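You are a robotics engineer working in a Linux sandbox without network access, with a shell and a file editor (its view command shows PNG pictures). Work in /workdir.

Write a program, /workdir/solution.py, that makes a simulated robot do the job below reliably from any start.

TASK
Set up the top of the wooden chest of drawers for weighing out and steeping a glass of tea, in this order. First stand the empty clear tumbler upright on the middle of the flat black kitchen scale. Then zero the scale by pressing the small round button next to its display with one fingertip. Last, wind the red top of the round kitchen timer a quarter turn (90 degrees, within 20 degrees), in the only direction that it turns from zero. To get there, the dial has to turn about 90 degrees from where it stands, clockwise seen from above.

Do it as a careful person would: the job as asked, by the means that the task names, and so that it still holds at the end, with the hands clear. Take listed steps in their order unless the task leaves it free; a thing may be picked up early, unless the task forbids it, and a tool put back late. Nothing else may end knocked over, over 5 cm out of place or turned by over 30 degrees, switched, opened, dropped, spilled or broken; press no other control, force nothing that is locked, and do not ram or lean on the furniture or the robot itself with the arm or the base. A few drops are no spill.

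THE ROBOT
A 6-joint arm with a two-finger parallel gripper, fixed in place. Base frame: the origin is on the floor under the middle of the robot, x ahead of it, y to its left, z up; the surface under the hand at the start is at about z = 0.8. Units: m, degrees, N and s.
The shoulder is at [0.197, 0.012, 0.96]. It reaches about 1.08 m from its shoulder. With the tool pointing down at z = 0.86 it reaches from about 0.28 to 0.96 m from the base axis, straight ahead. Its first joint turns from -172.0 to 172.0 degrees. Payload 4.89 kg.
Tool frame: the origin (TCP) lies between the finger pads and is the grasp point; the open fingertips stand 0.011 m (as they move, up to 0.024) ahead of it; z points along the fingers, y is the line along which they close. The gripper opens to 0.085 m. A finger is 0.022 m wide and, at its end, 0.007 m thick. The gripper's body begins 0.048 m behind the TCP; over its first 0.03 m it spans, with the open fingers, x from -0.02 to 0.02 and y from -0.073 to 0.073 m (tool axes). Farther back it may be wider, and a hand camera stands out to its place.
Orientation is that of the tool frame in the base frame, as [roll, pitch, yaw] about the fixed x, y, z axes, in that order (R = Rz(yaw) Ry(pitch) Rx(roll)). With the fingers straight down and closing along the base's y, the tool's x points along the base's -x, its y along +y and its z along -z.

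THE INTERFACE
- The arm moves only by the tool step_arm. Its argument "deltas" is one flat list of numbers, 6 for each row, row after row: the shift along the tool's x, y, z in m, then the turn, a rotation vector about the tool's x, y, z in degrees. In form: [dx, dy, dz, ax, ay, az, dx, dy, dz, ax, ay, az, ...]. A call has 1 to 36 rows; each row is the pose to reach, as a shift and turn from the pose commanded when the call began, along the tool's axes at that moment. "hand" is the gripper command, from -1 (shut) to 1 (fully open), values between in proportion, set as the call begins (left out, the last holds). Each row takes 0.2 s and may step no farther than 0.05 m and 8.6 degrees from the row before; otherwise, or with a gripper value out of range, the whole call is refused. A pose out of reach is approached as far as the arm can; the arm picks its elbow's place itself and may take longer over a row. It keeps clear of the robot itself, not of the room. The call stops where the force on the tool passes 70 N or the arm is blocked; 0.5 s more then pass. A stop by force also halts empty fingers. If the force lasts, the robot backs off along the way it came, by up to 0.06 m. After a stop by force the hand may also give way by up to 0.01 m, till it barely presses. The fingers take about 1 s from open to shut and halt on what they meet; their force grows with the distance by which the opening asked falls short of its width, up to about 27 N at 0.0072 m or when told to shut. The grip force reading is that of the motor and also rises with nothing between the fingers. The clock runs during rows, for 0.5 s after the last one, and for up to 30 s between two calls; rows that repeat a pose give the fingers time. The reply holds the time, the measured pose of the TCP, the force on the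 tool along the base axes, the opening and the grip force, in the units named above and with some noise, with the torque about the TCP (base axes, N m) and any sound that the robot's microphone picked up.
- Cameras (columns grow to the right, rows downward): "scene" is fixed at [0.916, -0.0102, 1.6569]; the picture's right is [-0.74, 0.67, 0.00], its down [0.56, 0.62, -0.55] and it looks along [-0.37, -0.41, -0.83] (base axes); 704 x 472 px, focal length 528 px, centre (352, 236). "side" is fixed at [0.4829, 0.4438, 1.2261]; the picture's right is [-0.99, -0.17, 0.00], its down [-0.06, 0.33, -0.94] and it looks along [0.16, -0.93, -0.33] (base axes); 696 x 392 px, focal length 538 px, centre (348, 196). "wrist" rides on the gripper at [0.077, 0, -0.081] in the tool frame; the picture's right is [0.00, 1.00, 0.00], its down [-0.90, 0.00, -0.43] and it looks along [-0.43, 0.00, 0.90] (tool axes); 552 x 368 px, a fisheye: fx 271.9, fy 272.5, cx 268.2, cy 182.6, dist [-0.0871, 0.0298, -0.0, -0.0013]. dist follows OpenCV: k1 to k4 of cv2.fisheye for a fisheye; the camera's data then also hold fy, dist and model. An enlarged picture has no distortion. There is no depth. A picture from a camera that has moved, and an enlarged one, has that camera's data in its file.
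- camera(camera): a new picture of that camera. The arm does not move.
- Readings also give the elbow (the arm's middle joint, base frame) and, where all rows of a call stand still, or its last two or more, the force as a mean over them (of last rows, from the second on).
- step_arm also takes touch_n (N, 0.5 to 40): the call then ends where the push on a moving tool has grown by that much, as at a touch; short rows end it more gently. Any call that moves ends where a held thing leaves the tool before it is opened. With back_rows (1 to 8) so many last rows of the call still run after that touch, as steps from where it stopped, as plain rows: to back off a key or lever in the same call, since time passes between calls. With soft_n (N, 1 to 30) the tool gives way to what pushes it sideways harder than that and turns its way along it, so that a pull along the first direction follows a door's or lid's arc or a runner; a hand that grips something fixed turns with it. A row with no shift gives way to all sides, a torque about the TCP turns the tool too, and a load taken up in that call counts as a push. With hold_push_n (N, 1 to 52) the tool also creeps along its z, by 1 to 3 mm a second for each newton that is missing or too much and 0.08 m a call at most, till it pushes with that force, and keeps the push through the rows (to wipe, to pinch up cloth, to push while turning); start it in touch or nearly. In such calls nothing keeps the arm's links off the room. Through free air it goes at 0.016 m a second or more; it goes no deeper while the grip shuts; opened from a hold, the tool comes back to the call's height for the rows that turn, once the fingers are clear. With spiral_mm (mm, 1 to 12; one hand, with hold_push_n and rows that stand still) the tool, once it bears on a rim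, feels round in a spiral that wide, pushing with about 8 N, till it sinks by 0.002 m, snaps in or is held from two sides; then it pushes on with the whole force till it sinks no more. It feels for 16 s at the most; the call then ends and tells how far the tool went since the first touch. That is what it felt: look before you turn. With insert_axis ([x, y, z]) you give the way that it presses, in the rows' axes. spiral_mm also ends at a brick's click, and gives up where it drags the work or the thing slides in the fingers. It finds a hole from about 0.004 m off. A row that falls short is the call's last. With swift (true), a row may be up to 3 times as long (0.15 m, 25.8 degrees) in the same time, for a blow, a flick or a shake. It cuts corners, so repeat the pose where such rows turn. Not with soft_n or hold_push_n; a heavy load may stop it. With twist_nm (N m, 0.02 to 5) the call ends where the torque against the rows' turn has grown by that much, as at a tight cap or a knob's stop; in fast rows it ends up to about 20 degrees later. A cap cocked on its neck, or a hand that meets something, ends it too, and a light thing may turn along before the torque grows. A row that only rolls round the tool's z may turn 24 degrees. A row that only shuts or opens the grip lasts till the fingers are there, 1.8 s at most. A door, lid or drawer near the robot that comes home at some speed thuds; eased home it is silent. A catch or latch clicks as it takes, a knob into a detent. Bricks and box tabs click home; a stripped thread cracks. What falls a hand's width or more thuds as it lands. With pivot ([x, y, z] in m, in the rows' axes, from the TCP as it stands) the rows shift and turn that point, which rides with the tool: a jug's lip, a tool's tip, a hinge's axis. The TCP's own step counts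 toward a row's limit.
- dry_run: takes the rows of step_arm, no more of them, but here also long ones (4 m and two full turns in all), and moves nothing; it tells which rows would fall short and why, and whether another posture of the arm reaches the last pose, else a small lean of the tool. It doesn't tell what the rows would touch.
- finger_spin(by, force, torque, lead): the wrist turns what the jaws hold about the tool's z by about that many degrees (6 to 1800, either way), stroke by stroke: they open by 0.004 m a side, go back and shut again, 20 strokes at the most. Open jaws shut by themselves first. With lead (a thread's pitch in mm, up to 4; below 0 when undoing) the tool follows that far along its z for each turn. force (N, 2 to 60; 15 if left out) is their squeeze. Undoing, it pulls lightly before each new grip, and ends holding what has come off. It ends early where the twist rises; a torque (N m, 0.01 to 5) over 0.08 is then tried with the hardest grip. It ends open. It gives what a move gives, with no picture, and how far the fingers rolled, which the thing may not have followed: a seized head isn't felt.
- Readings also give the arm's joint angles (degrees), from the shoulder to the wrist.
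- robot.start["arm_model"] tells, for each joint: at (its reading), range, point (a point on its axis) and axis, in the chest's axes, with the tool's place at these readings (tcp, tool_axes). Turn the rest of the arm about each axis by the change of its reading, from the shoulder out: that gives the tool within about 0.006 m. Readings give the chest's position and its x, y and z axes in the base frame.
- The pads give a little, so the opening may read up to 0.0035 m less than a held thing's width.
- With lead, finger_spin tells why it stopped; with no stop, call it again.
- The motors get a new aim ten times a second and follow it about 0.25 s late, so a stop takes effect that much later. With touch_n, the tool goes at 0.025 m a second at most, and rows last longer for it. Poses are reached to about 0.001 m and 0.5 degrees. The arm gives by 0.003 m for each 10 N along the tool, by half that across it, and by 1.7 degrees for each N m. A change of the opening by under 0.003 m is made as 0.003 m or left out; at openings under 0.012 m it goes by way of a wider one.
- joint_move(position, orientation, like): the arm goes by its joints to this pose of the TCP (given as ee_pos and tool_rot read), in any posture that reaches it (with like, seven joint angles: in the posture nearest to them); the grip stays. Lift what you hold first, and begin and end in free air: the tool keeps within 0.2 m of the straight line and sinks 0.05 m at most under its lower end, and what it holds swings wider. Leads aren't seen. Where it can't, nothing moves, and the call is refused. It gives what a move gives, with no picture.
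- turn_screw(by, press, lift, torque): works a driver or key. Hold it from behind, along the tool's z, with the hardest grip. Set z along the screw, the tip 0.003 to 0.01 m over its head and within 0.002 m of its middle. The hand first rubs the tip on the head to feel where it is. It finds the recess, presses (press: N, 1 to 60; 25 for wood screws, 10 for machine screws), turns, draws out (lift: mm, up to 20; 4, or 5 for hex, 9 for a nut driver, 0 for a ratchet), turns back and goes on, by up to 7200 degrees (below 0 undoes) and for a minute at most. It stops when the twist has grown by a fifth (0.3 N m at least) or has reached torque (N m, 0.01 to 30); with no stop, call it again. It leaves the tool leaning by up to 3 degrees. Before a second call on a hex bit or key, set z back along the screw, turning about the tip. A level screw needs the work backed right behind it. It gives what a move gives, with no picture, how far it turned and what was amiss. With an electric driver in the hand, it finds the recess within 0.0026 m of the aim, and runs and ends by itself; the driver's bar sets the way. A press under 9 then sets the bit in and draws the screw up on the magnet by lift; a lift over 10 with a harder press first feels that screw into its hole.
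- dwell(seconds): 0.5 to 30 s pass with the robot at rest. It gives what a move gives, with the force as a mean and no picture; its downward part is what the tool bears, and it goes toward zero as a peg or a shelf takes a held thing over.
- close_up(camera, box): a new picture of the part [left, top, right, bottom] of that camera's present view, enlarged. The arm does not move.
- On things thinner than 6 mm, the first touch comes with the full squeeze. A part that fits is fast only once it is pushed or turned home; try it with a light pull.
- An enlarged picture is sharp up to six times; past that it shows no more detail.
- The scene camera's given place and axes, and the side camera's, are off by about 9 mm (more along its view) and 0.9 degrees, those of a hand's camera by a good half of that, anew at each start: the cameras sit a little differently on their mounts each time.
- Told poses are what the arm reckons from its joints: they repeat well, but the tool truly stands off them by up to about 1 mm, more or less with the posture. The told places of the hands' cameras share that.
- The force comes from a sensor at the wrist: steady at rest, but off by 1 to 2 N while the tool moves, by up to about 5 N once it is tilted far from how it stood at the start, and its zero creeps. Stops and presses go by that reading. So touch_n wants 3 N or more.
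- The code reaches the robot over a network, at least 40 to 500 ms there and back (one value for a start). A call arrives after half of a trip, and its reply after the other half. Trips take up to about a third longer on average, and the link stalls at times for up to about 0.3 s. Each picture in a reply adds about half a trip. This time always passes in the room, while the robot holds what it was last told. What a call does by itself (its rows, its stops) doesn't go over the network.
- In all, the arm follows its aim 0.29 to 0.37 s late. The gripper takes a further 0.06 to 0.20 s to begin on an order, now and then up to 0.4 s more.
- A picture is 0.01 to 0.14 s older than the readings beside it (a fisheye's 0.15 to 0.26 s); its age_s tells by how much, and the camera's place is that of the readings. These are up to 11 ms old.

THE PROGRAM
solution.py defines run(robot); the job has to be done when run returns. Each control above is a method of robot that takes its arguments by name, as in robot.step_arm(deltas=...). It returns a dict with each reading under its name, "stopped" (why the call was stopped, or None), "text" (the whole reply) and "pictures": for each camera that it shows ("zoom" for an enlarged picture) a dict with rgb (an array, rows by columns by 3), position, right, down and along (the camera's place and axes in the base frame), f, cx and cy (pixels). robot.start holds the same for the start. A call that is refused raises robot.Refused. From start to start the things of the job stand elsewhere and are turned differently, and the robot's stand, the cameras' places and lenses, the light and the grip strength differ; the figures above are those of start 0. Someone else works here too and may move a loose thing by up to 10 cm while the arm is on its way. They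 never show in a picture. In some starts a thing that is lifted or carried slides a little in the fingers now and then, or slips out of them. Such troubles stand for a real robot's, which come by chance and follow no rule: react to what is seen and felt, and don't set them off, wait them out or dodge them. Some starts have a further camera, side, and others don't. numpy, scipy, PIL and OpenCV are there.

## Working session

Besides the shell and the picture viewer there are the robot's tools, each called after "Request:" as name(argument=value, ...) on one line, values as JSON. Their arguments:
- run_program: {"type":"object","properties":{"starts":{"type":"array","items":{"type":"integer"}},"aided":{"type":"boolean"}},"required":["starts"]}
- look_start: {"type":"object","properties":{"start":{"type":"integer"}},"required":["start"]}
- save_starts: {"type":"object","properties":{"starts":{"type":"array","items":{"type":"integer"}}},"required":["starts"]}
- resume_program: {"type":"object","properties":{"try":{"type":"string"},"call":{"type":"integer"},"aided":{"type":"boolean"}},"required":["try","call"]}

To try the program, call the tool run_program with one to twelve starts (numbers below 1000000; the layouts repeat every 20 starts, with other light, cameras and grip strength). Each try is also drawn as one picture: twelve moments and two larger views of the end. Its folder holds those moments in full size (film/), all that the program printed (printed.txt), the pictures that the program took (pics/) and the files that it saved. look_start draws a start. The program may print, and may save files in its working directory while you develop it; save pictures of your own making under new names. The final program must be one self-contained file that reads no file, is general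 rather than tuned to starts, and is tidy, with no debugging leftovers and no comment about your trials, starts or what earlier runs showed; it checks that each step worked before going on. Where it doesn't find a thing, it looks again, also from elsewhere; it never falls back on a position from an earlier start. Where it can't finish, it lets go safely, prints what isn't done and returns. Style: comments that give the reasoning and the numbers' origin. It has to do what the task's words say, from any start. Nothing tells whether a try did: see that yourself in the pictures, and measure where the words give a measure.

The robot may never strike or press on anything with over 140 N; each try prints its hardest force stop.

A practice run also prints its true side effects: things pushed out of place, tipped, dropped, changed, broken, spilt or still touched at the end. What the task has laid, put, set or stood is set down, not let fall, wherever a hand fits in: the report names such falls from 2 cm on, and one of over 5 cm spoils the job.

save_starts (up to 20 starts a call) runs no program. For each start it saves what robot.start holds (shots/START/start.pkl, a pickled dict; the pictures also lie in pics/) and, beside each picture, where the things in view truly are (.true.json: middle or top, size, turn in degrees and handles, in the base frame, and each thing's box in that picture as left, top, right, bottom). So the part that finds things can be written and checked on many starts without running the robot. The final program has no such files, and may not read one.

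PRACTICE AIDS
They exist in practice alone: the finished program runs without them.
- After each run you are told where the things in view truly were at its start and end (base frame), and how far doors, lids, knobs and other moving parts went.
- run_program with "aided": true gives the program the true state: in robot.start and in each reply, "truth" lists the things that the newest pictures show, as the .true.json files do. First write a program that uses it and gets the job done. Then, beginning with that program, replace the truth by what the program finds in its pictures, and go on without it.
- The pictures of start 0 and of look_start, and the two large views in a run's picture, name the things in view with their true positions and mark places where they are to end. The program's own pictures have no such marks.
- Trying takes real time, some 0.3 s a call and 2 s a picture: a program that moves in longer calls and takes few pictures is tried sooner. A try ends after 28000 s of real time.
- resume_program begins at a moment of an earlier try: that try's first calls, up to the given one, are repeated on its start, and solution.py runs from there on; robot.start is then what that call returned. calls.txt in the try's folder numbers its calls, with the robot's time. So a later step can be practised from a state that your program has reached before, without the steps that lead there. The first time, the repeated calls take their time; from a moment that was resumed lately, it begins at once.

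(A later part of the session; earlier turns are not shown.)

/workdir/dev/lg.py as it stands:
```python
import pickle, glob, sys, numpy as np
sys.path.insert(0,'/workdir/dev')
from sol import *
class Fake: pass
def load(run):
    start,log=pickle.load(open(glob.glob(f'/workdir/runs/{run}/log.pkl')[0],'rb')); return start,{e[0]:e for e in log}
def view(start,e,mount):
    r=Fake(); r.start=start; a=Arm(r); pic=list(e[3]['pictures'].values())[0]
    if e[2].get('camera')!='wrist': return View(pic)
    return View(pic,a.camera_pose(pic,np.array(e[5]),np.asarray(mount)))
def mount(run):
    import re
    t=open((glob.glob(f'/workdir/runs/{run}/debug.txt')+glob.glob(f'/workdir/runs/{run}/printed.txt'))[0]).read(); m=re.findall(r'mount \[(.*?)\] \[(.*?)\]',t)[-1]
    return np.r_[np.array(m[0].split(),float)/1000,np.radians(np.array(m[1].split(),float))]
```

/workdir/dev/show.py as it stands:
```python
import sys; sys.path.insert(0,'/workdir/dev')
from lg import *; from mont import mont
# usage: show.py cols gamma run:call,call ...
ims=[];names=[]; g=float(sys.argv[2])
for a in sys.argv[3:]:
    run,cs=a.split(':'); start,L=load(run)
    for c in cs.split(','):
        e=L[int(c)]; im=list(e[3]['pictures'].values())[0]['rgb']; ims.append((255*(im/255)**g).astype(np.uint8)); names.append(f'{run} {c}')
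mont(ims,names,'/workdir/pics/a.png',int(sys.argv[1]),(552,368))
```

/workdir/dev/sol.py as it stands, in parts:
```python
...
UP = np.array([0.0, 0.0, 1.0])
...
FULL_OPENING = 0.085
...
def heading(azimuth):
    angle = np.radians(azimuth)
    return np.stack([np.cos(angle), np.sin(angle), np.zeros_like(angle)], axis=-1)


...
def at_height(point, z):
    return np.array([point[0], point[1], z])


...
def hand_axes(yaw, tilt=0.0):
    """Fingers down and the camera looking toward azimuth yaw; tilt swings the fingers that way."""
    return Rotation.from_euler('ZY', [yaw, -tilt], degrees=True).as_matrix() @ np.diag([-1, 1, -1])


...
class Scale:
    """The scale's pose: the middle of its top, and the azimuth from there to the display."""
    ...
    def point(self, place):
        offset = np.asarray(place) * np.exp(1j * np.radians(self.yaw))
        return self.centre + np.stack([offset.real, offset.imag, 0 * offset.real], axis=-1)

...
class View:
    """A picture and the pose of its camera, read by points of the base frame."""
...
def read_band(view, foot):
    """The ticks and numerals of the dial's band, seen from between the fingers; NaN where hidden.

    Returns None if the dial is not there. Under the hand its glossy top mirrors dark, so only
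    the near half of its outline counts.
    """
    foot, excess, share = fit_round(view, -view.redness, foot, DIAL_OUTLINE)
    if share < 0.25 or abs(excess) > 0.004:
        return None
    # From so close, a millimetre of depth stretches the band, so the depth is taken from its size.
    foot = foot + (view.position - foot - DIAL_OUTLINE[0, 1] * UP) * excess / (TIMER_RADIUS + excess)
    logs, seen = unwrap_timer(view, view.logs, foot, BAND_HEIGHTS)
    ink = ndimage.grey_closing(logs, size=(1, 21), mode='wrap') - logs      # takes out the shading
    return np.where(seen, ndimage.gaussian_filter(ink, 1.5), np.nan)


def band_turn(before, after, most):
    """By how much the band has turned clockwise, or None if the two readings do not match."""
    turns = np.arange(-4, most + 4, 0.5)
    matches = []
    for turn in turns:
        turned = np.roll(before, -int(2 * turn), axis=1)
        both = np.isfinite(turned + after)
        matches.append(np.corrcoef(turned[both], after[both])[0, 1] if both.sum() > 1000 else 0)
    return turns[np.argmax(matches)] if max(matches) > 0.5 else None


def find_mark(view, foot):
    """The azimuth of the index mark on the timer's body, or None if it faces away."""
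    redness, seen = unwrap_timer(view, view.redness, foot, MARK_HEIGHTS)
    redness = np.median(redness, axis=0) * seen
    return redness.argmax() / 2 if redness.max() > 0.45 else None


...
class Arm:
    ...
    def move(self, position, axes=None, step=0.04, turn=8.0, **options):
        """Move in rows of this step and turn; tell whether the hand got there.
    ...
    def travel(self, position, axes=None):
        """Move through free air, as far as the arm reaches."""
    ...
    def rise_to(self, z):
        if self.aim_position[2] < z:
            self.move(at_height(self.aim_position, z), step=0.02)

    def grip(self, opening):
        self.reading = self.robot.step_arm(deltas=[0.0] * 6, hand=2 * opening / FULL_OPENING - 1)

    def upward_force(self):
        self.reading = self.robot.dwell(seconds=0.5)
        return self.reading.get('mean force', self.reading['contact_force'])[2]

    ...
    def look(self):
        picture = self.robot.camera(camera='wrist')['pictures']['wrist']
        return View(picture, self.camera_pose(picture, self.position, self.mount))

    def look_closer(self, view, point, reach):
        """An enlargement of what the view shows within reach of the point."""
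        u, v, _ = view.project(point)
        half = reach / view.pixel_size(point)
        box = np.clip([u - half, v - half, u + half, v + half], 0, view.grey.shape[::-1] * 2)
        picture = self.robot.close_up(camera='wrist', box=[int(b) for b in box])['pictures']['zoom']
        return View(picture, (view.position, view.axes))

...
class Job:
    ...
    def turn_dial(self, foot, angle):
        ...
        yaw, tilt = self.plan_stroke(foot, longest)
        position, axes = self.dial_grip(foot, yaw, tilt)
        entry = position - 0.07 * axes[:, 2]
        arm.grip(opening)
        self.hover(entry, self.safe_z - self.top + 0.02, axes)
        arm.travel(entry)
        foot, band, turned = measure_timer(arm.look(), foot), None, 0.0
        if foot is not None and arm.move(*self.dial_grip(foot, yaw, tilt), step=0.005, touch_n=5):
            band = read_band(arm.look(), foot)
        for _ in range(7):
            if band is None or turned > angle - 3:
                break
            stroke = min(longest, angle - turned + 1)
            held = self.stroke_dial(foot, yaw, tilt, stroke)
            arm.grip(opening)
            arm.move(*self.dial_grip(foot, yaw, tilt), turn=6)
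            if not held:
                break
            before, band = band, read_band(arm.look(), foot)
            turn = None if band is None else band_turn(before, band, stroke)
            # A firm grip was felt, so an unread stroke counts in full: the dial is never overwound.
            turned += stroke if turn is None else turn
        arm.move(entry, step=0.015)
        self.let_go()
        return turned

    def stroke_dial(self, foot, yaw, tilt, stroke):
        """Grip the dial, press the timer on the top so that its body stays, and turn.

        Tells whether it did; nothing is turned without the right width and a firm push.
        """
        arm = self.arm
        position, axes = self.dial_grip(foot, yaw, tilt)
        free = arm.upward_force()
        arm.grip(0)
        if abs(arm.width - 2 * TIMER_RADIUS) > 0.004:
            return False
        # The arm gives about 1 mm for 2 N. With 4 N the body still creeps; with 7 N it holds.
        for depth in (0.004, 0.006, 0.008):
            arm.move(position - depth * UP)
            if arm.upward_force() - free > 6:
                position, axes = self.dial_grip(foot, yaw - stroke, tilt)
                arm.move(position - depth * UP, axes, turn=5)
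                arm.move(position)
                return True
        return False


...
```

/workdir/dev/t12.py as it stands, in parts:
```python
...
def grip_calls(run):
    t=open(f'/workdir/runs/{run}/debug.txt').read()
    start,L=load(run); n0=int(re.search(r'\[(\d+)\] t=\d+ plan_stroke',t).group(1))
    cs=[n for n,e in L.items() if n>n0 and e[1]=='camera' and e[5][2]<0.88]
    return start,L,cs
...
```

View /workdir/pics/a.png

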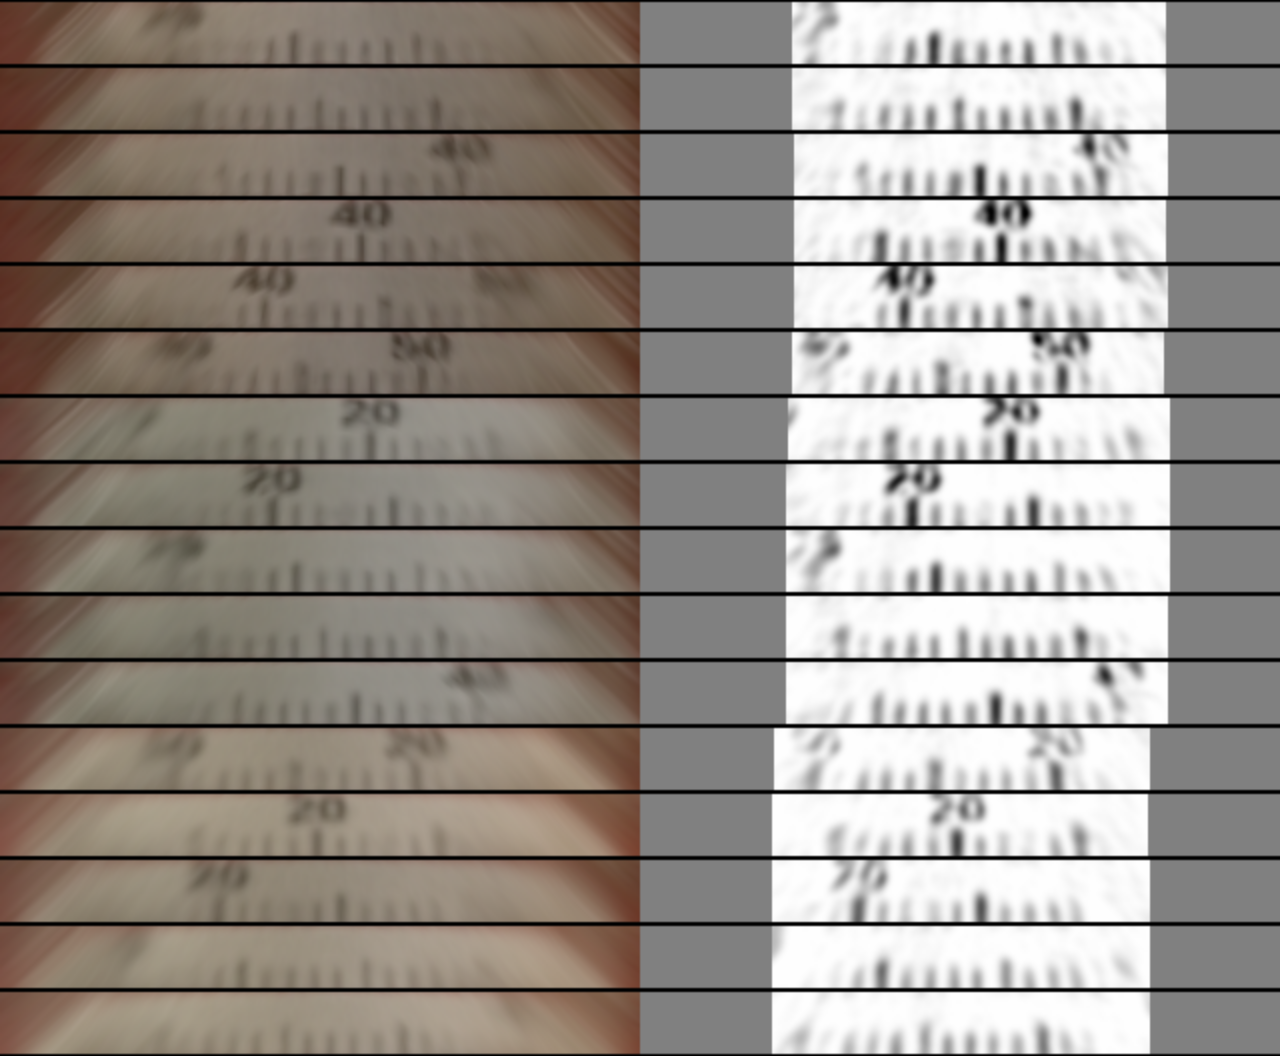

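```bash
cd /workdir && python3 - <<'EOF'
p='dev/sol.py'; s=open(p).read()
def rep(old,new):
    global s
    assert s.count(old)==1,(s.count(old),old)
    s=s.replace(old,new)
def between(a,b,new):
    global s
    i=s.index(a); j=s.index(b,i); s=s[:i]+new+s[j:]
rep('''    return np.where(seen, ndimage.gaussian_filter(ink, 1.5), np.nan)
''','''    ink = ndimage.gaussian_filter(ink, 1.5)
    return np.where(seen, ink - ink[:, seen].mean(axis=1, keepdims=True), np.nan)
''')
between("def band_turn(before, after, most):","def find_mark",'''def band_turn(before, after, stroke):
    """By how much the band has turned clockwise in a stroke, or None if nothing matches.

    The ticks repeat every 6 degrees, and a third of the band has no numeral. So a turn that
    differs from the fingers' own has to match clearly better before it is believed.
    """
    turns = np.arange(-4, stroke + 4, 0.5)
    matches = np.zeros(len(turns))
    for index, turn in enumerate(turns):
        turned = np.roll(before, -int(2 * turn), axis=1)
        both = np.isfinite(turned + after)
        if both.sum() > 1000:
            matches[index] = np.corrcoef(turned[both], after[both])[0, 1]
    best = np.argmax(matches + 0.25 * (abs(turns - stroke) < 3))
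    return turns[best] if matches[best] > 0.4 else None


''')
rep("band = read_band(arm.look(), foot)\n        for","band = self.look_at_band(foot)\n        for")
rep("before, band = band, read_band(arm.look(), foot)","before, band = band, self.look_at_band(foot)")
rep('''    def stroke_dial(self, foot, yaw, tilt, stroke):''','''    def look_at_band(self, foot):
        return read_band(self.arm.look_closer(self.arm.look(), foot + 0.045 * UP, 0.042), foot)

    def stroke_dial(self, foot, yaw, tilt, stroke):''')
open(p,'w').write(s)
EOF
cat > dev/t17.py <<'EOF'
import sys,re; sys.path.insert(0,'/workdir/dev')
from t12 import *
def curve(b,c):
    ts=np.arange(-4,29,0.5); m=[]
    for t in ts:
        x=np.roll(b,-int(2*t),axis=1); ok=np.isfinite(x+c); m.append(np.corrcoef(x[ok],c[ok])[0,1])
    return ts,np.array(m)
for run in sys.argv[1:]:
    start,L,cs=grip_calls(run); m=mount(run); t=open(f'/workdir/runs/{run}/debug.txt').read()
    top=float(re.findall(r'calibrate: (\S+)',t)[-1])-0.0185; prev=None; o=''
    for c in cs:
        v=view(start,L[c],m)
        if L[c+1][1]=='close_up': v=View(L[c+1][3]['pictures']['zoom'],(v.position,v.axes))
        th=L[c][4]; b=read_band(v,at_height(th['dial']['centre'],top)); ang=th['dial']['now']-th['kitchen timer']['yaw']
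        if prev and ang-prev[1]>5:
            ts,mm=curve(prev[0],b); near=abs(ts-(ang-prev[1]))<3; _,ms=curve(b,b)
            o+=' | %.1f/%.1f %.2f other %.2f self %.2f'%(ts[near][mm[near].argmax()],ang-prev[1],mm[near].max(),mm[~near].max(),ms[near].max())
        prev=(b,ang)
    print(run,o)
EOF
python3 dev/t17.py $(cd runs; ls -d 015_* 016* 017*); cat dev/sol.py dev/dbg.py > solution.py
```

```text
015_start21  | 24.5/24.5 0.87 other 0.36 self -0.06 | 24.0/24.5 0.86 other 0.33 self 0.00 | 24.5/24.0 0.73 other 0.22 self -0.13 | 21.0/20.5 0.82 other 0.30 self -0.07
015_start22  | 24.5/24.4 0.88 other 0.32 self -0.15 | 24.0/23.3 0.87 other 0.48 self -0.05 | 23.5/24.5 0.93 other 0.58 self -0.08 | 22.0/21.6 0.94 other 0.39 self -0.09
015_start23  | 24.5/24.4 0.86 other 0.37 self -0.16 | 23.0/23.8 0.86 other 0.40 self -0.13 | 24.0/23.9 0.95 other 0.40 self -0.10 | 22.0/22.5 0.89 other 0.42 self -0.04
015_start24  | 24.0/24.4 0.72 other 0.42 self 0.21 | 24.5/24.8 0.84 other 0.42 self 0.04 | 24.5/24.2 0.90 other 0.32 self -0.02 | 21.0/20.6 0.65 other 0.37 self -0.04
015_start25  | 25.0/25.1 0.84 other 0.40 self -0.01 | 24.0/24.0 0.85 other 0.36 self -0.00 | 24.0/23.6 0.67 other 0.12 self -0.07 | 20.5/20.2 0.84 other 0.37 self -0.07
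015_start26  | 25.0/25.5 0.69 other 0.22 self -0.12 | 24.5/23.8 0.70 other 0.41 self -0.10 | 24.5/24.2 0.89 other 0.41 self -0.10 | 20.5/20.7 0.86 other 0.37 self -0.04
015_start27  | 25.0/24.5 0.91 other 0.43 self -0.13 | 24.5/24.1 0.91 other 0.35 self -0.08 | 24.5/24.5 0.86 other 0.23 self -0.15 | 23.0/22.9 0.87 other 0.29 self -0.12
015_start29  | 24.5/24.4 0.82 other 0.33 self -0.05 | 24.5/24.0 0.65 other 0.33 self 0.17 | 24.0/23.9 0.47 other 0.45 self 0.33 | 21.5/22.0 0.70 other 0.43 self 0.22
015_start30  | 24.0/25.0 0.76 other 0.40 self -0.16 | 23.5/23.8 0.95 other 0.44 self -0.10 | 24.0/24.1 0.86 other 0.38 self 0.23 | 18.5/18.8 0.77 other 0.42 self 0.29
015_start31  | 24.5/25.1 0.89 other 0.44 self -0.13 | 24.5/24.4 0.82 other 0.33 self -0.16 | 24.0/24.5 0.76 other 0.37 self -0.15
016_start31  | 24.5/25.6 0.89 other 0.52 self -0.11 | 24.5/23.6 0.82 other 0.41 self -0.15 | 24.5/25.4 0.74 other 0.34 self -0.13 | 20.5/20.5 0.92 other 0.41 self -0.14
017_start32  | 24.5/24.2 0.90 other 0.30 self -0.08 | 24.5/24.7 0.71 other 0.20 self -0.19 | 25.0/24.2 0.82 other 0.35 self 0.01 | 20.0/20.5 0.85 other 0.36 self -0.12
017_start33  | 24.5/24.2 0.49 other 0.56 self 0.34 | 24.0/24.9 0.67 other 0.40 self 0.25 | 24.5/24.0 0.75 other 0.36 self 0.00 | 24.5/24.1 0.86 other 0.29 self -0.08 | 21.0/21.5 0.51 other 0.31 self -0.09
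017_start34  | 24.5/24.3 0.81 other 0.16 self -0.09 | 24.0/23.7 0.91 other 0.30 self -0.05 | 25.0/25.0 0.85 other 0.32 self -0.13 | 21.5/20.3 0.76 other 0.44 self -0.09
017_start35  | 24.5/23.8 0.59 other 0.29 self -0.02 | 24.5/24.4 0.81 other 0.31 self -0.04 | 24.0/24.8 0.78 other 0.31 self 0.01 | 21.5/21.3 0.71 other 0.23 self -0.07
017_start36  | 24.5/24.2 0.69 other 0.12 self -0.07 | 24.5/25.0 0.80 other 0.29 self -0.12 | 25.0/24.2 0.72 other 0.24 self -0.05 | 20.5/20.2 0.90 other 0.29 self 0.05
017_start37  | 25.0/24.4 0.83 other 0.32 self 0.03 | 24.5/24.8 0.83 other 0.32 self 0.15 | 25.0/24.0 0.65 other 0.34 self 0.12 | 20.5/19.8 0.52 other 0.49 self 0.24
017_start38  | 24.5/24.8 0.59 other 0.29 self -0.09 | 24.5/24.2 0.87 other 0.33 self -0.02 | 24.5/24.2 0.85 other 0.30 self -0.03 | 21.0/21.3 0.83 other 0.28 self -0.09
017_start39  | 25.0/24.4 0.79 other 0.28 self 0.06 | 24.0/24.4 0.82 other 0.22 self 0.08 | 25.0/24.3 0.71 other 0.23 self 0.14 | 20.5/19.9 0.61 other 0.43 self 0.32
```

Request:
run_program(starts=[33,29,37], aided=true)

```text
start 33: the program ran to its end; ended at 175 s after 119 calls; force stops 0; side effects: none; picture: runs/018_start33/film.png
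truly, at the start (base frame, m): tumbler middle [0.489, -0.301, 0.846], turned 141.0 degrees; kitchen scale pan top [0.559, -0.163, 0.818], turned -135.0 degrees; kitchen scale tare button middle [0.446, -0.128, 0.819], slid to -0.0 (shut 0.0, open 0.002); dial middle [0.617, -0.409, 0.848], turned to 0.0 degrees (shut 0.0, open 355.0); kitchen scale middle [0.546, -0.15, 0.809], turned -135.0 degrees
truly, at the end (base frame, m): tumbler middle [0.559, -0.162, 0.864], turned 143.0 degrees; kitchen scale pan top [0.559, -0.163, 0.818], turned -135.0 degrees; kitchen scale tare button middle [0.446, -0.128, 0.819], slid to -0.0 (shut 0.0, open 0.002); dial middle [0.616, -0.408, 0.848], turned to 93.4 degrees (shut 0.0, open 355.0); kitchen timer middle [0.616, -0.408, 0.817], turned 77.0 degrees; rubber stamp middle [0.532, -0.39, 0.839], turned -135.0 degrees; ink pad middle [0.433, -0.461, 0.808], turned -135.0 degrees; kitchen scale middle [0.546, -0.15, 0.809], turned -135.0 degrees; index card middle [0.389, -0.672, 0.8], turned -45.0 degrees; top chest drawer middle [0.33, -0.471, 0.679], slid to 0.0 (shut 0.0, open 0.343)
truly, parts that move: kitchen scale tare button slides from 0 (shut) to 2 (open) mm: -0 at the start, -0 to 1.7 on the way, -0 at the end; dial turns from 0 (shut) to 355 (open) degrees: 0 at the start, 0 to 94.3 on the way, 93.4 at the end; top chest drawer slides from 0 (shut) to 343 (open) mm: 0 at the start, 0 to 0 on the way, 0 at the end
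      ## tumbler moved by [-0.047  0.031  0.   ] to [ 0.442 -0.27   0.846] tilt 0
END {'tumbler': [[0.559, -0.162, 0.864], 0, 143.0], 'kitchen scale pan': [[0.559, -0.163, 0.818], -135.0], 'dial': [[0.616, -0.408, 0.848], 93.4], 'kitchen timer': [[0.616, -0.408, 0.817], 0, 77.0]}

start 29: the program ran to its end; ended at 176 s after 116 calls; force stops 0; side effects: none; picture: runs/018_start29/film.png
truly, at the start (base frame, m): tumbler middle [0.378, -0.327, 0.846], turned 178.0 degrees; kitchen scale pan top [0.631, -0.164, 0.818], turned -135.0 degrees; kitchen scale tare button middle [0.518, -0.129, 0.819], slid to -0.0 (shut 0.0, open 0.002); dial middle [0.837, -0.269, 0.848], turned to 0.0 degrees (shut 0.0, open 355.0); kitchen scale middle [0.618, -0.151, 0.809], turned -135.0 degrees; rubber stamp middle [0.604, -0.391, 0.839], turned -135.0 degrees; ink pad middle [0.505, -0.462, 0.808], turned -135.0 degrees
truly, at the end (base frame, m): tumbler middle [0.632, -0.164, 0.864], turned 178.0 degrees; kitchen scale pan top [0.631, -0.164, 0.818], turned -135.0 degrees; kitchen scale tare button middle [0.518, -0.129, 0.819], slid to -0.0 (shut 0.0, open 0.002); dial middle [0.837, -0.269, 0.848], turned to 93.6 degrees (shut 0.0, open 355.0); kitchen timer middle [0.837, -0.269, 0.817], turned 127.0 degrees; kitchen scale middle [0.618, -0.151, 0.809], turned -135.0 degrees; rubber stamp middle [0.604, -0.391, 0.839], turned -135.0 degrees
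truly, parts that move: kitchen scale tare button slides from 0 (shut) to 2 (open) mm: -0 at the start, -0 to 1.6 on the way, -0 at the end; dial turns from 0 (shut) to 355 (open) degrees: 0 at the start, 0 to 95.2 on the way, 93.6 at the end; top chest drawer slides from 0 (shut) to 343 (open) mm: 0 at the start, 0 to 0 on the way, 0 at the end; second chest drawer slides from 0 (shut) to 343 (open) mm: 0 at the start, 0 to 0 on the way, 0 at the end
END {'tumbler': [[0.632, -0.164, 0.864], 0, 178.0], 'kitchen scale pan': [[0.631, -0.164, 0.818], -135.0], 'dial': [[0.837, -0.269, 0.848], 93.6], 'kitchen timer': [[0.837, -0.269, 0.817], 0, 127.0]}

start 37: the program ran to its end; ended at 182 s after 128 calls; force stops 0; side effects: none; picture: runs/018_start37/film.png
truly, at the start (base frame, m): tumbler middle [0.535, -0.258, 0.846], turned 98.0 degrees; kitchen scale pan top [0.718, -0.181, 0.818], turned -135.0 degrees; kitchen scale tare button middle [0.606, -0.146, 0.819], slid to -0.0 (shut 0.0, open 0.002); dial middle [0.908, -0.284, 0.848], turned to 0.0 degrees (shut 0.0, open 355.0)
truly, at the end (base frame, m): tumbler middle [0.72, -0.182, 0.864], turned 102.0 degrees; kitchen scale pan top [0.718, -0.181, 0.818], turned -135.0 degrees; kitchen scale tare button middle [0.606, -0.146, 0.819], slid to -0.0 (shut 0.0, open 0.002); dial middle [0.907, -0.284, 0.848], turned to 91.7 degrees (shut 0.0, open 355.0); kitchen timer middle [0.907, -0.284, 0.817], turned 138.0 degrees; kitchen scale middle [0.706, -0.168, 0.809], turned -135.0 degrees; rubber stamp middle [0.692, -0.409, 0.839], turned -135.0 degrees
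truly, parts that move: kitchen scale tare button slides from 0 (shut) to 2 (open) mm: -0 at the start, -0 to 1.6 on the way, -0 at the end; dial turns from 0 (shut) to 355 (open) degrees: 0 at the start, 0 to 93.4 on the way, 91.7 at the end; top chest drawer slides from 0 (shut) to 343 (open) mm: 0 at the start, 0 to 0 on the way, 0 at the end; second chest drawer slides from 0 (shut) to 343 (open) mm: 0 at the start, 0 to 0 on the way, 0 at the end
      ## tumbler moved by [ 0.089 -0.024  0.   ] to [ 0.624 -0.282  0.846] tilt 0
END {'tumbler': [[0.72, -0.182, 0.864], 0, 102.0], 'kitchen scale pan': [[0.718, -0.181, 0.818], -135.0], 'dial': [[0.907, -0.284, 0.848], 91.7], 'kitchen timer': [[0.907, -0.284, 0.817], 0, 138.0]}
```

```bash
cd /workdir && python3 dev/t17.py $(cd runs; ls -d 018*); for r in runs/018*; do sed -n '/plan_stroke/,$p' $r/debug.txt | grep fit_round | awk '{printf "%s(%s,%s e%s s%s) ", $1,$5,$7,$9,$11} END {print ""}'; done; python3 dev/show.py 3 0.7 018_start33:$(grep -m1 band_turn runs/018_start33/debug.txt | grep -o '[0-9]*' | head -1) 018_start29:$(grep  band_turn runs/018_start29/debug.txt | sed -n 3p| grep -o '[0-9]*' | head -1) 018_start37:$(grep band_turn runs/018_start37/debug.txt | tail -1 | grep -o '[0-9]*' | head -1)
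```

```text
018_start29  | 24.0/24.2 0.97 other 0.41 self 0.07 | 23.5/23.9 0.97 other 0.47 self 0.35 | 24.0/25.0 0.89 other 0.66 self 0.73 | 23.0/22.7 0.88 other 0.67 self 0.36
018_start33  | 24.0/24.3 0.87 other 0.67 self 0.76 | 24.0/24.9 0.88 other 0.59 self 0.38 | 24.0/23.9 0.97 other 0.50 self 0.03 | 22.0/22.8 0.95 other 0.47 self 0.00
018_start37  | 25.0/24.7 0.95 other 0.40 self 0.01 | 24.0/23.8 0.98 other 0.43 self 0.14 | 24.0/24.5 0.93 other 0.53 self 0.50 | 21.0/21.0 0.93 other 0.69 self 0.57
[64](0.1,-0.5 e-0.0 s0.94) [67](0.6,0.2 e0.6 s0.58) [77](0.7,0.2 e0.6 s0.57) [87](0.9,0.3 e0.6 s0.59) [97](0.8,0.1 e0.7 s0.54) [107](0.9,0.0 e0.7 s0.56) [112](1.1,0.4 e-0.5 s1.00) [115](0.8,-1.5 e-0.4 s1.00) 
[73](-0.7,0.5 e0.2 s0.94) [76](0.0,0.8 e1.0 s0.54) [86](0.8,0.4 e1.0 s0.57) [96](0.3,0.1 e1.0 s0.57) [106](0.5,1.4 e1.0 s0.54) [116](0.8,1.1 e1.0 s0.57) 
[73](0.5,0.1 e-0.5 s0.96) [76](0.6,0.3 e-0.2 s0.41) [88](-0.0,0.7 e-0.2 s0.41) [98](0.1,0.6 e-0.2 s0.40) [108](1.0,0.6 e-0.2 s0.44) [118](1.1,0.6 e-0.2 s0.41) [124](0.5,0.0 e-1.2 s0.96) [127](-0.5,1.4 e-1.2 s0.76) 
```

View /workdir/pics/a.png

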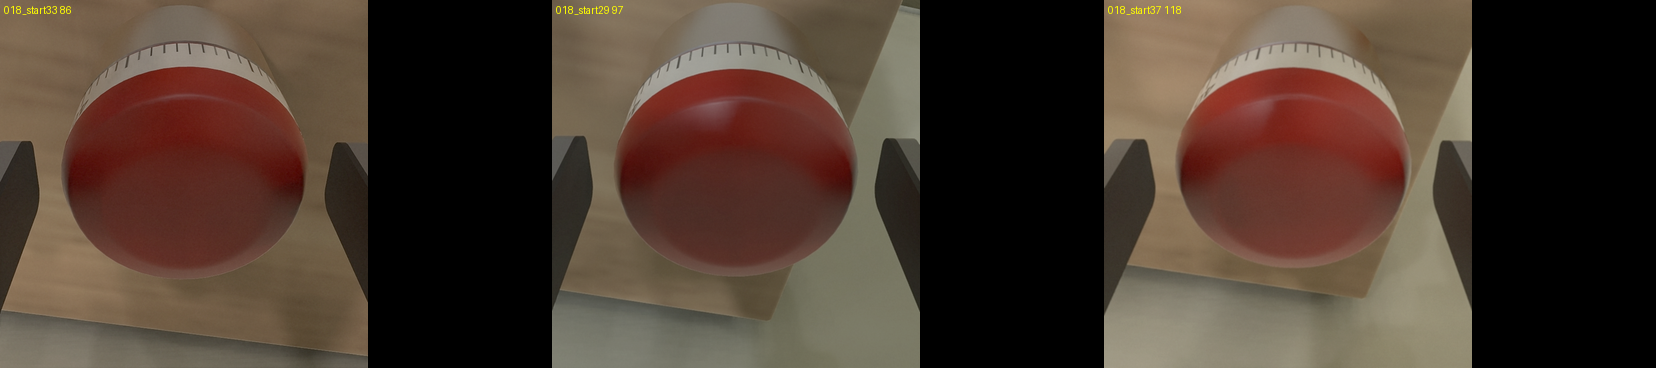

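```bash
cd /workdir && sed -i 's/matches + 0.25 \* (abs(turns - stroke) < 3)/matches + 0.15 * (abs(turns - stroke) < 3)/; s/return turns\[best\] if matches\[best\] > 0.4 else None/return turns[best] if matches[best] > 0.6 else None/' dev/sol.py && python3 - <<'EOF'
import json,glob
t=json.load(open(glob.glob('/workdir/shots/0/pics/*scene.true.json')[0]))
for x in (t if isinstance(t,list) else t.get('things',t)): print(x)
EOF
cat > dev/drop.py <<'EOF'

def run(robot):
    np.set_printoptions(precision=3,suppress=True)
    job=Job(robot); arm=job.arm; T={}
    def see():
        for c in ('scene','wrist'):
            for t in robot.camera(camera=c)['truth']: T[t['name']]=t
    see(); pan=np.array(T['kitchen scale pan']['top']); sc=Scale(pan+0.018*heading(135.),135.); axes=hand_axes(-45.)
    for off,clear in CASES:
        g=np.array(T['tumbler']['centre']); foot=g-0.046*UP
        arm.grip(FULL_OPENING); arm.rise_to(0.96); arm.travel(at_height(g,0.96),axes); arm.move(foot+0.07*UP,step=0.01); arm.grip(0.069)
        z=0.818+clear+0.07; arm.move(at_height(foot,z+0.01),step=0.02)
        p=sc.point(-0.018+1j*(0.085+off))
        arm.move(at_height(p,z+0.01),step=0.02); arm.move(at_height(p,z)); arm.grip(FULL_OPENING); arm.upward_force(); see()
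        t=T['tumbler']; print('off',off,'clear',clear,'->',(np.array(t['centre'])-at_height(p,0.846))@np.c_[heading(225.),heading(135.),UP],'tilt',t['tilt'],arm.reading['contact_force'])
        arm.rise_to(0.98); see(); t=T['tumbler']; print('     hand away:',(np.array(t['centre'])-at_height(p,0.846))@np.c_[heading(225.),heading(135.),UP],'tilt',t['tilt'])
        if t['tilt']>3: break
EOF
(cat dev/sol.py dev/drop.py; echo "CASES=[(-0.005,0.02),(0.034,0.02),(0.028,0.02),(0.02,0.02),(0.01,0.02)]") > solution.py
```

```text
{'name': 'tumbler', 'centre': [0.589, -0.305, 0.846], 'size': [0.08, 0.078, 0.092], 'yaw': -71.0, 'tilt': 0, 'foot_top_z': [0.8, 0.892], 'box': [354, 245, 401, 307]}
{'name': 'kitchen scale pan', 'top': [0.753, -0.231, 0.818], 'size': [0.146, 0.14], 'yaw': -135.0}
{'name': 'kitchen scale tare button', 'centre': [0.641, -0.197, 0.819], 'handles': [[0.641, -0.197, 0.821]], 'moves': 'slides', 'axis': [0.0, 0.0, -1.0], 'now': -0.0, 'shut_open': [0.0, 0.002], 'box': [393, 340, 404, 350]}
{'name': 'dial', 'centre': [0.942, -0.376, 0.848], 'moves': 'turns', 'axis': [0.0, 0.0, -1.0], 'pivot': [0.942, -0.376, 0.839], 'now': 0.0, 'shut_open': [0.0, 355.0], 'box': [162, 362, 205, 404]}
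{'name': 'microfibre cloth', 'centre': [0.317, -0.623, 0.803], 'corners': [[0.492, -0.617, 0.804], [0.313, -0.44, 0.803], [0.139, -0.62, 0.803], [0.319, -0.797, 0.803]], 'top_z': 0.806, 'own_corners': [[0.313, -0.44, 0.803], [0.139, -0.62, 0.803], [0.319, -0.797, 0.803], [0.492, -0.617, 0.804]], 'lies_open': 1.0, 'box': [306, 84, 424, 169]}
{'name': 'index card', 'centre': [0.495, -0.707, 0.8], 'size': [0.127, 0.076, 0.0], 'yaw': -45.0, 'tilt': 0, 'foot_top_z': [0.8, 0.8], 'box': [248, 131, 307, 158]}
{'name': 'lid', 'centre': [0.26, -0.925, 1.01], 'size': [0.032, 0.032, 0.013], 'yaw': -45.0, 'tilt': 0, 'foot_top_z': [1.003, 1.016]}
{'name': 'top chest drawer', 'centre': [0.436, -0.507, 0.679], 'handles': [[0.494, -0.207, 0.698], [0.136, -0.565, 0.698]], 'moves': 'slides', 'axis': [-0.71, 0.71, 0.0], 'now': 0.0, 'shut_open': [0.0, 0.343], 'box': [420, 126, 446, 448]}
{'name': 'coaster', 'centre': [0.395, -0.833, 0.803], 'size': [0.1, 0.1, 0.006], 'yaw': -45.0, 'tilt': 0, 'foot_top_z': [0.8, 0.806], 'box': [258, 78, 300, 109]}
{'name': 'water bottle', 'centre': [0.26, -0.925, 0.906], 'size': [0.064, 0.064, 0.213], 'yaw': -45.0, 'tilt': 0, 'foot_top_z': [0.8, 1.013], 'box': [280, 0, 310, 58]}
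{'name': 'ink pad', 'centre': [0.627, -0.529, 0.808], 'size': [0.11, 0.144, 0.016], 'yaw': -135.0, 'tilt': 0, 'foot_top_z': [0.8, 0.816], 'box': [242, 200, 321, 251]}
```

Request:
run_program(starts=[34], aided=true)

```text
start 34: the program ran to its end; ended at 42 s after 30 calls; force stops 0; side effects: none; picture: runs/019_start34/film.png
truly, at the start (base frame, m): tumbler middle [0.441, -0.38, 0.846], turned -43.0 degrees; kitchen scale pan top [0.715, -0.248, 0.818], turned -135.0 degrees; kitchen scale tare button middle [0.603, -0.213, 0.819], slid to -0.0 (shut 0.0, open 0.002); dial middle [0.871, -0.331, 0.848], turned to 0.0 degrees (shut 0.0, open 355.0); kitchen scale middle [0.702, -0.235, 0.809], turned -135.0 degrees
truly, at the end (base frame, m): tumbler middle [0.626, -0.337, 0.854], turned -45.0 degrees; kitchen scale pan top [0.715, -0.248, 0.818], turned -135.0 degrees; kitchen scale tare button middle [0.603, -0.213, 0.819], slid to -0.0 (shut 0.0, open 0.002); dial middle [0.871, -0.331, 0.848], turned to 0.0 degrees (shut 0.0, open 355.0); kitchen scale middle [0.702, -0.235, 0.809], turned -135.0 degrees; rubber stamp middle [0.688, -0.476, 0.839], turned -135.0 degrees; ink pad middle [0.589, -0.546, 0.808], turned -135.0 degrees; kitchen timer middle [0.871, -0.331, 0.817], turned 43.0 degrees; index card middle [0.46, -0.672, 0.8], turned -45.0 degrees
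truly, parts that move: kitchen scale tare button slides from 0 (shut) to 2 (open) mm: -0 at the start, -0 to -0 on the way, -0 at the end; dial turns from 0 (shut) to 355 (open) degrees: 0 at the start, 0 to 0 on the way, 0 at the end; top chest drawer slides from 0 (shut) to 343 (open) mm: 0 at the start, 0 to 0 on the way, 0 at the end; second chest drawer slides from 0 (shut) to 343 (open) mm: 0 at the start, 0 to 0 on the way, 0 at the end
off -0.005 clear 0.02 -> [ 0.001 -0.001  0.018] tilt 0 [0.2, 0.2, 0.2]
     hand away: [ 0.001 -0.001  0.018] tilt 0
off 0.034 clear 0.02 -> [ 0.001 -0.     0.016] tilt 3 [-0.3, -0.7, 0.4]
     hand away: [ 0.007 -0.     0.008] tilt 17
```

```bash
cd /workdir && python3 - <<'EOF'
p='dev/drop.py'; s=open(p).read()
s=s.replace("axes=hand_axes(-45.)","axes=hand_axes(45.)").replace("for off,clear in CASES:","import zlib\n    for off,clear in [CASES[KEYS.index(round(pan[0],2))]]:")
open(p,'w').write(s)
EOF
(cat dev/sol.py dev/drop.py; echo "KEYS=[0.69,0.56,0.71,0.63,0.68,0.72]; KEYS[2]=0.715; CASES=[(0.003,0.02),(0.010,0.02),0,(0.018,0.02),(0.026,0.02),(0.010,0.008)]") > solution.py
```

```text
(no output)
```

Request:
run_program(starts=[32,33,35,31,36], aided=true)

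```text
start 32: the program ran to its end; ended at 19 s after 16 calls; force stops 0; side effects: glass tipped; picture: runs/020_start32/film.png
truly, at the start (base frame, m): tumbler middle [0.524, -0.223, 0.846], turned 36.0 degrees; kitchen scale pan top [0.694, -0.149, 0.818], turned -135.0 degrees; kitchen scale tare button middle [0.581, -0.114, 0.819], slid to -0.0 (shut 0.0, open 0.002); dial middle [0.808, -0.308, 0.848], turned to 0.0 degrees (shut 0.0, open 355.0); kitchen scale middle [0.681, -0.136, 0.809], turned -135.0 degrees; rubber stamp middle [0.667, -0.377, 0.839], turned -135.0 degrees; kitchen timer middle [0.808, -0.308, 0.817], turned 12.0 degrees
truly, at the end (base frame, m): tumbler middle [0.571, -0.272, 0.838], turned -27.0 degrees; kitchen scale pan top [0.694, -0.149, 0.818], turned -135.0 degrees; kitchen scale tare button middle [0.581, -0.114, 0.819], slid to -0.0 (shut 0.0, open 0.002); dial middle [0.808, -0.308, 0.848], turned to 0.0 degrees (shut 0.0, open 355.0); kitchen scale middle [0.681, -0.136, 0.809], turned -135.0 degrees; rubber stamp middle [0.667, -0.377, 0.839], turned -135.0 degrees; kitchen timer middle [0.808, -0.308, 0.817], turned 12.0 degrees; ink pad middle [0.568, -0.447, 0.808], turned -135.0 degrees
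truly, parts that move: kitchen scale tare button slides from 0 (shut) to 2 (open) mm: -0 at the start, -0 to -0 on the way, -0 at the end; dial turns from 0 (shut) to 355 (open) degrees: 0 at the start, 0 to 0 on the way, 0 at the end; top chest drawer slides from 0 (shut) to 343 (open) mm: 0 at the start, 0 to 0 on the way, 0 at the end; second chest drawer slides from 0 (shut) to 343 (open) mm: 0 at the start, 0 to 0 on the way, 0 at the end
off 0.003 clear 0.02 -> [ 0.086 -0.    -0.008] tilt 87 [-0.1, 0.3, 0.3]
     hand away: [ 0.086 -0.    -0.008] tilt 87

start 33: the program ran to its end; ended at 24 s after 16 calls; force stops 0; side effects: none; picture: runs/020_start33/film.png
truly, at the start (base frame, m): tumbler middle [0.489, -0.301, 0.846], turned 141.0 degrees; kitchen scale pan top [0.559, -0.163, 0.818], turned -135.0 degrees; kitchen scale tare button middle [0.446, -0.128, 0.819], slid to -0.0 (shut 0.0, open 0.002); dial middle [0.617, -0.409, 0.848], turned to 0.0 degrees (shut 0.0, open 355.0); kitchen scale middle [0.546, -0.15, 0.809], turned -135.0 degrees
truly, at the end (base frame, m): tumbler middle [0.422, -0.244, 0.846], turned 143.0 degrees; kitchen scale pan top [0.559, -0.163, 0.818], turned -135.0 degrees; kitchen scale tare button middle [0.446, -0.128, 0.819], slid to -0.0 (shut 0.0, open 0.002); dial middle [0.617, -0.409, 0.848], turned to 0.0 degrees (shut 0.0, open 355.0); kitchen scale middle [0.546, -0.15, 0.809], turned -135.0 degrees; rubber stamp middle [0.532, -0.39, 0.839], turned -135.0 degrees; kitchen timer middle [0.617, -0.409, 0.817], turned 79.0 degrees; ink pad middle [0.433, -0.461, 0.808], turned -135.0 degrees; top chest drawer middle [0.33, -0.471, 0.679], slid to 0.0 (shut 0.0, open 0.343)
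truly, parts that move: kitchen scale tare button slides from 0 (shut) to 2 (open) mm: -0 at the start, -0 to -0 on the way, -0 at the end; dial turns from 0 (shut) to 355 (open) degrees: 0 at the start, 0 to 0 on the way, 0 at the end; top chest drawer slides from 0 (shut) to 343 (open) mm: 0 at the start, 0 to 0 on the way, 0 at the end; second chest drawer slides from 0 (shut) to 343 (open) mm: 0 at the start, 0 to 0 on the way, 0 at the end
off 0.01 clear 0.02 -> [0.059 0.04  0.   ] tilt 0 [-0.1, -1.0, 0.5]
     hand away: [0.059 0.04  0.   ] tilt 0

start 35: the program ran to its end; ended at 20 s after 16 calls; force stops 0; side effects: none; picture: runs/020_start35/film.png
truly, at the start (base frame, m): tumbler middle [0.375, -0.456, 0.846], turned 44.0 degrees; kitchen scale pan top [0.633, -0.237, 0.818], turned -135.0 degrees; kitchen scale tare button middle [0.52, -0.202, 0.819], slid to -0.0 (shut 0.0, open 0.002); dial middle [0.808, -0.298, 0.848], turned to 0.0 degrees (shut 0.0, open 355.0); kitchen scale middle [0.62, -0.224, 0.809], turned -135.0 degrees
truly, at the end (base frame, m): tumbler middle [0.549, -0.32, 0.855], turned 46.0 degrees; kitchen scale pan top [0.633, -0.237, 0.818], turned -135.0 degrees; kitchen scale tare button middle [0.52, -0.202, 0.819], slid to -0.0 (shut 0.0, open 0.002); dial middle [0.808, -0.298, 0.848], turned to 0.0 degrees (shut 0.0, open 355.0); kitchen scale middle [0.62, -0.224, 0.809], turned -135.0 degrees; rubber stamp middle [0.606, -0.465, 0.839], turned -135.0 degrees; ink pad middle [0.507, -0.535, 0.808], turned -135.0 degrees; kitchen timer middle [0.808, -0.298, 0.817], turned 42.0 degrees; top chest drawer middle [0.365, -0.507, 0.679], slid to 0.0 (shut 0.0, open 0.343)
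truly, parts that move: kitchen scale tare button slides from 0 (shut) to 2 (open) mm: -0 at the start, -0 to -0 on the way, -0 at the end; dial turns from 0 (shut) to 355 (open) degrees: 0 at the start, 0 to 0 on the way, 0 at the end; top chest drawer slides from 0 (shut) to 343 (open) mm: 0 at the start, 0 to 0 on the way, 0 at the end; second chest drawer slides from 0 (shut) to 343 (open) mm: 0 at the start, 0 to 0 on the way, 0 at the end
off 0.018 clear 0.02 -> [0.015 0.001 0.009] tilt 20 [-0.6, 0.2, 0.4]
     hand away: [0.015 0.001 0.009] tilt 20

start 31: the program ran to its end; ended at 19 s after 16 calls; force stops 0; side effects: none; picture: runs/020_start31/film.png
truly, at the start (base frame, m): tumbler middle [0.479, -0.367, 0.846], turned 165.0 degrees; kitchen scale pan top [0.677, -0.211, 0.818], turned -135.0 degrees; kitchen scale tare button middle [0.565, -0.176, 0.819], slid to -0.0 (shut 0.0, open 0.002); dial middle [0.931, -0.354, 0.848], turned to 0.0 degrees (shut 0.0, open 355.0); microfibre cloth middle [0.317, -0.623, 0.803], its own corners [[0.313, -0.44, 0.803], [0.139, -0.62, 0.803], [0.319, -0.797, 0.803], [0.492, -0.617, 0.804]], 100% lying open; ink pad middle [0.551, -0.509, 0.808], turned -135.0 degrees; top chest drawer middle [0.436, -0.507, 0.679], slid to 0.0 (shut 0.0, open 0.343); rubber stamp middle [0.651, -0.438, 0.839], turned -135.0 degrees
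truly, at the end (base frame, m): tumbler middle [0.591, -0.298, 0.854], turned 165.0 degrees; kitchen scale pan top [0.677, -0.211, 0.818], turned -135.0 degrees; kitchen scale tare button middle [0.565, -0.176, 0.819], slid to -0.0 (shut 0.0, open 0.002); dial middle [0.931, -0.354, 0.848], turned to 0.0 degrees (shut 0.0, open 355.0); kitchen scale middle [0.665, -0.198, 0.809], turned -135.0 degrees; rubber stamp middle [0.651, -0.438, 0.839], turned -135.0 degrees; ink pad middle [0.551, -0.509, 0.808], turned -135.0 degrees; kitchen timer middle [0.931, -0.354, 0.817], turned 15.0 degrees; top chest drawer middle [0.436, -0.507, 0.679], slid to 0.0 (shut 0.0, open 0.343)
truly, parts that move: kitchen scale tare button slides from 0 (shut) to 2 (open) mm: -0 at the start, -0 to -0 on the way, -0 at the end; dial turns from 0 (shut) to 355 (open) degrees: 0 at the start, 0 to 0 on the way, 0 at the end; top chest drawer slides from 0 (shut) to 343 (open) mm: 0 at the start, 0 to 0 on the way, 0 at the end; second chest drawer slides from 0 (shut) to 343 (open) mm: 0 at the start, 0 to 0 on the way, 0 at the end
off 0.026 clear 0.02 -> [ 0.011 -0.001  0.008] tilt 18 [0.2, -0.8, -0.5]
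     hand away: [ 0.011 -0.001  0.008] tilt 18

start 36: the program ran to its end; ended at 19 s after 16 calls; force stops 0; side effects: none; picture: runs/020_start36/film.png
truly, at the start (base frame, m): tumbler middle [0.422, -0.462, 0.846], turned 9.0 degrees; kitchen scale pan top [0.722, -0.255, 0.818], turned -135.0 degrees; kitchen scale tare button middle [0.61, -0.22, 0.819], slid to -0.0 (shut 0.0, open 0.002); dial middle [0.669, -0.397, 0.848], turned to 0.0 degrees (shut 0.0, open 355.0); kitchen scale middle [0.709, -0.242, 0.809], turned -135.0 degrees; kitchen timer middle [0.669, -0.397, 0.817], turned -31.0 degrees
truly, at the end (base frame, m): tumbler middle [0.638, -0.333, 0.855], turned 13.0 degrees; kitchen scale pan top [0.722, -0.255, 0.818], turned -135.0 degrees; kitchen scale tare button middle [0.61, -0.22, 0.819], slid to -0.0 (shut 0.0, open 0.002); dial middle [0.669, -0.4, 0.848], turned to -0.0 degrees (shut 0.0, open 355.0); kitchen timer middle [0.669, -0.4, 0.817], turned -29.0 degrees; kitchen scale middle [0.709, -0.242, 0.809], turned -135.0 degrees; rubber stamp middle [0.695, -0.483, 0.839], turned -135.0 degrees; ink pad middle [0.596, -0.553, 0.808], turned -135.0 degrees; top chest drawer middle [0.401, -0.471, 0.679], slid to 0.0 (shut 0.0, open 0.343); index card middle [0.46, -0.672, 0.8], turned -45.0 degrees
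truly, parts that move: kitchen scale tare button slides from 0 (shut) to 2 (open) mm: -0 at the start, -0 to -0 on the way, -0 at the end; dial turns from 0 (shut) to 355 (open) degrees: 0 at the start, 0 to 0 on the way, -0 at the end; top chest drawer slides from 0 (shut) to 343 (open) mm: 0 at the start, 0 to 0 on the way, 0 at the end; second chest drawer slides from 0 (shut) to 343 (open) mm: 0 at the start, 0 to 0 on the way, 0 at the end
off 0.01 clear 0.008 -> [0.02  0.004 0.009] tilt 23 [0.4, 0.1, 1.0]
     hand away: [0.02  0.004 0.009] tilt 23
```

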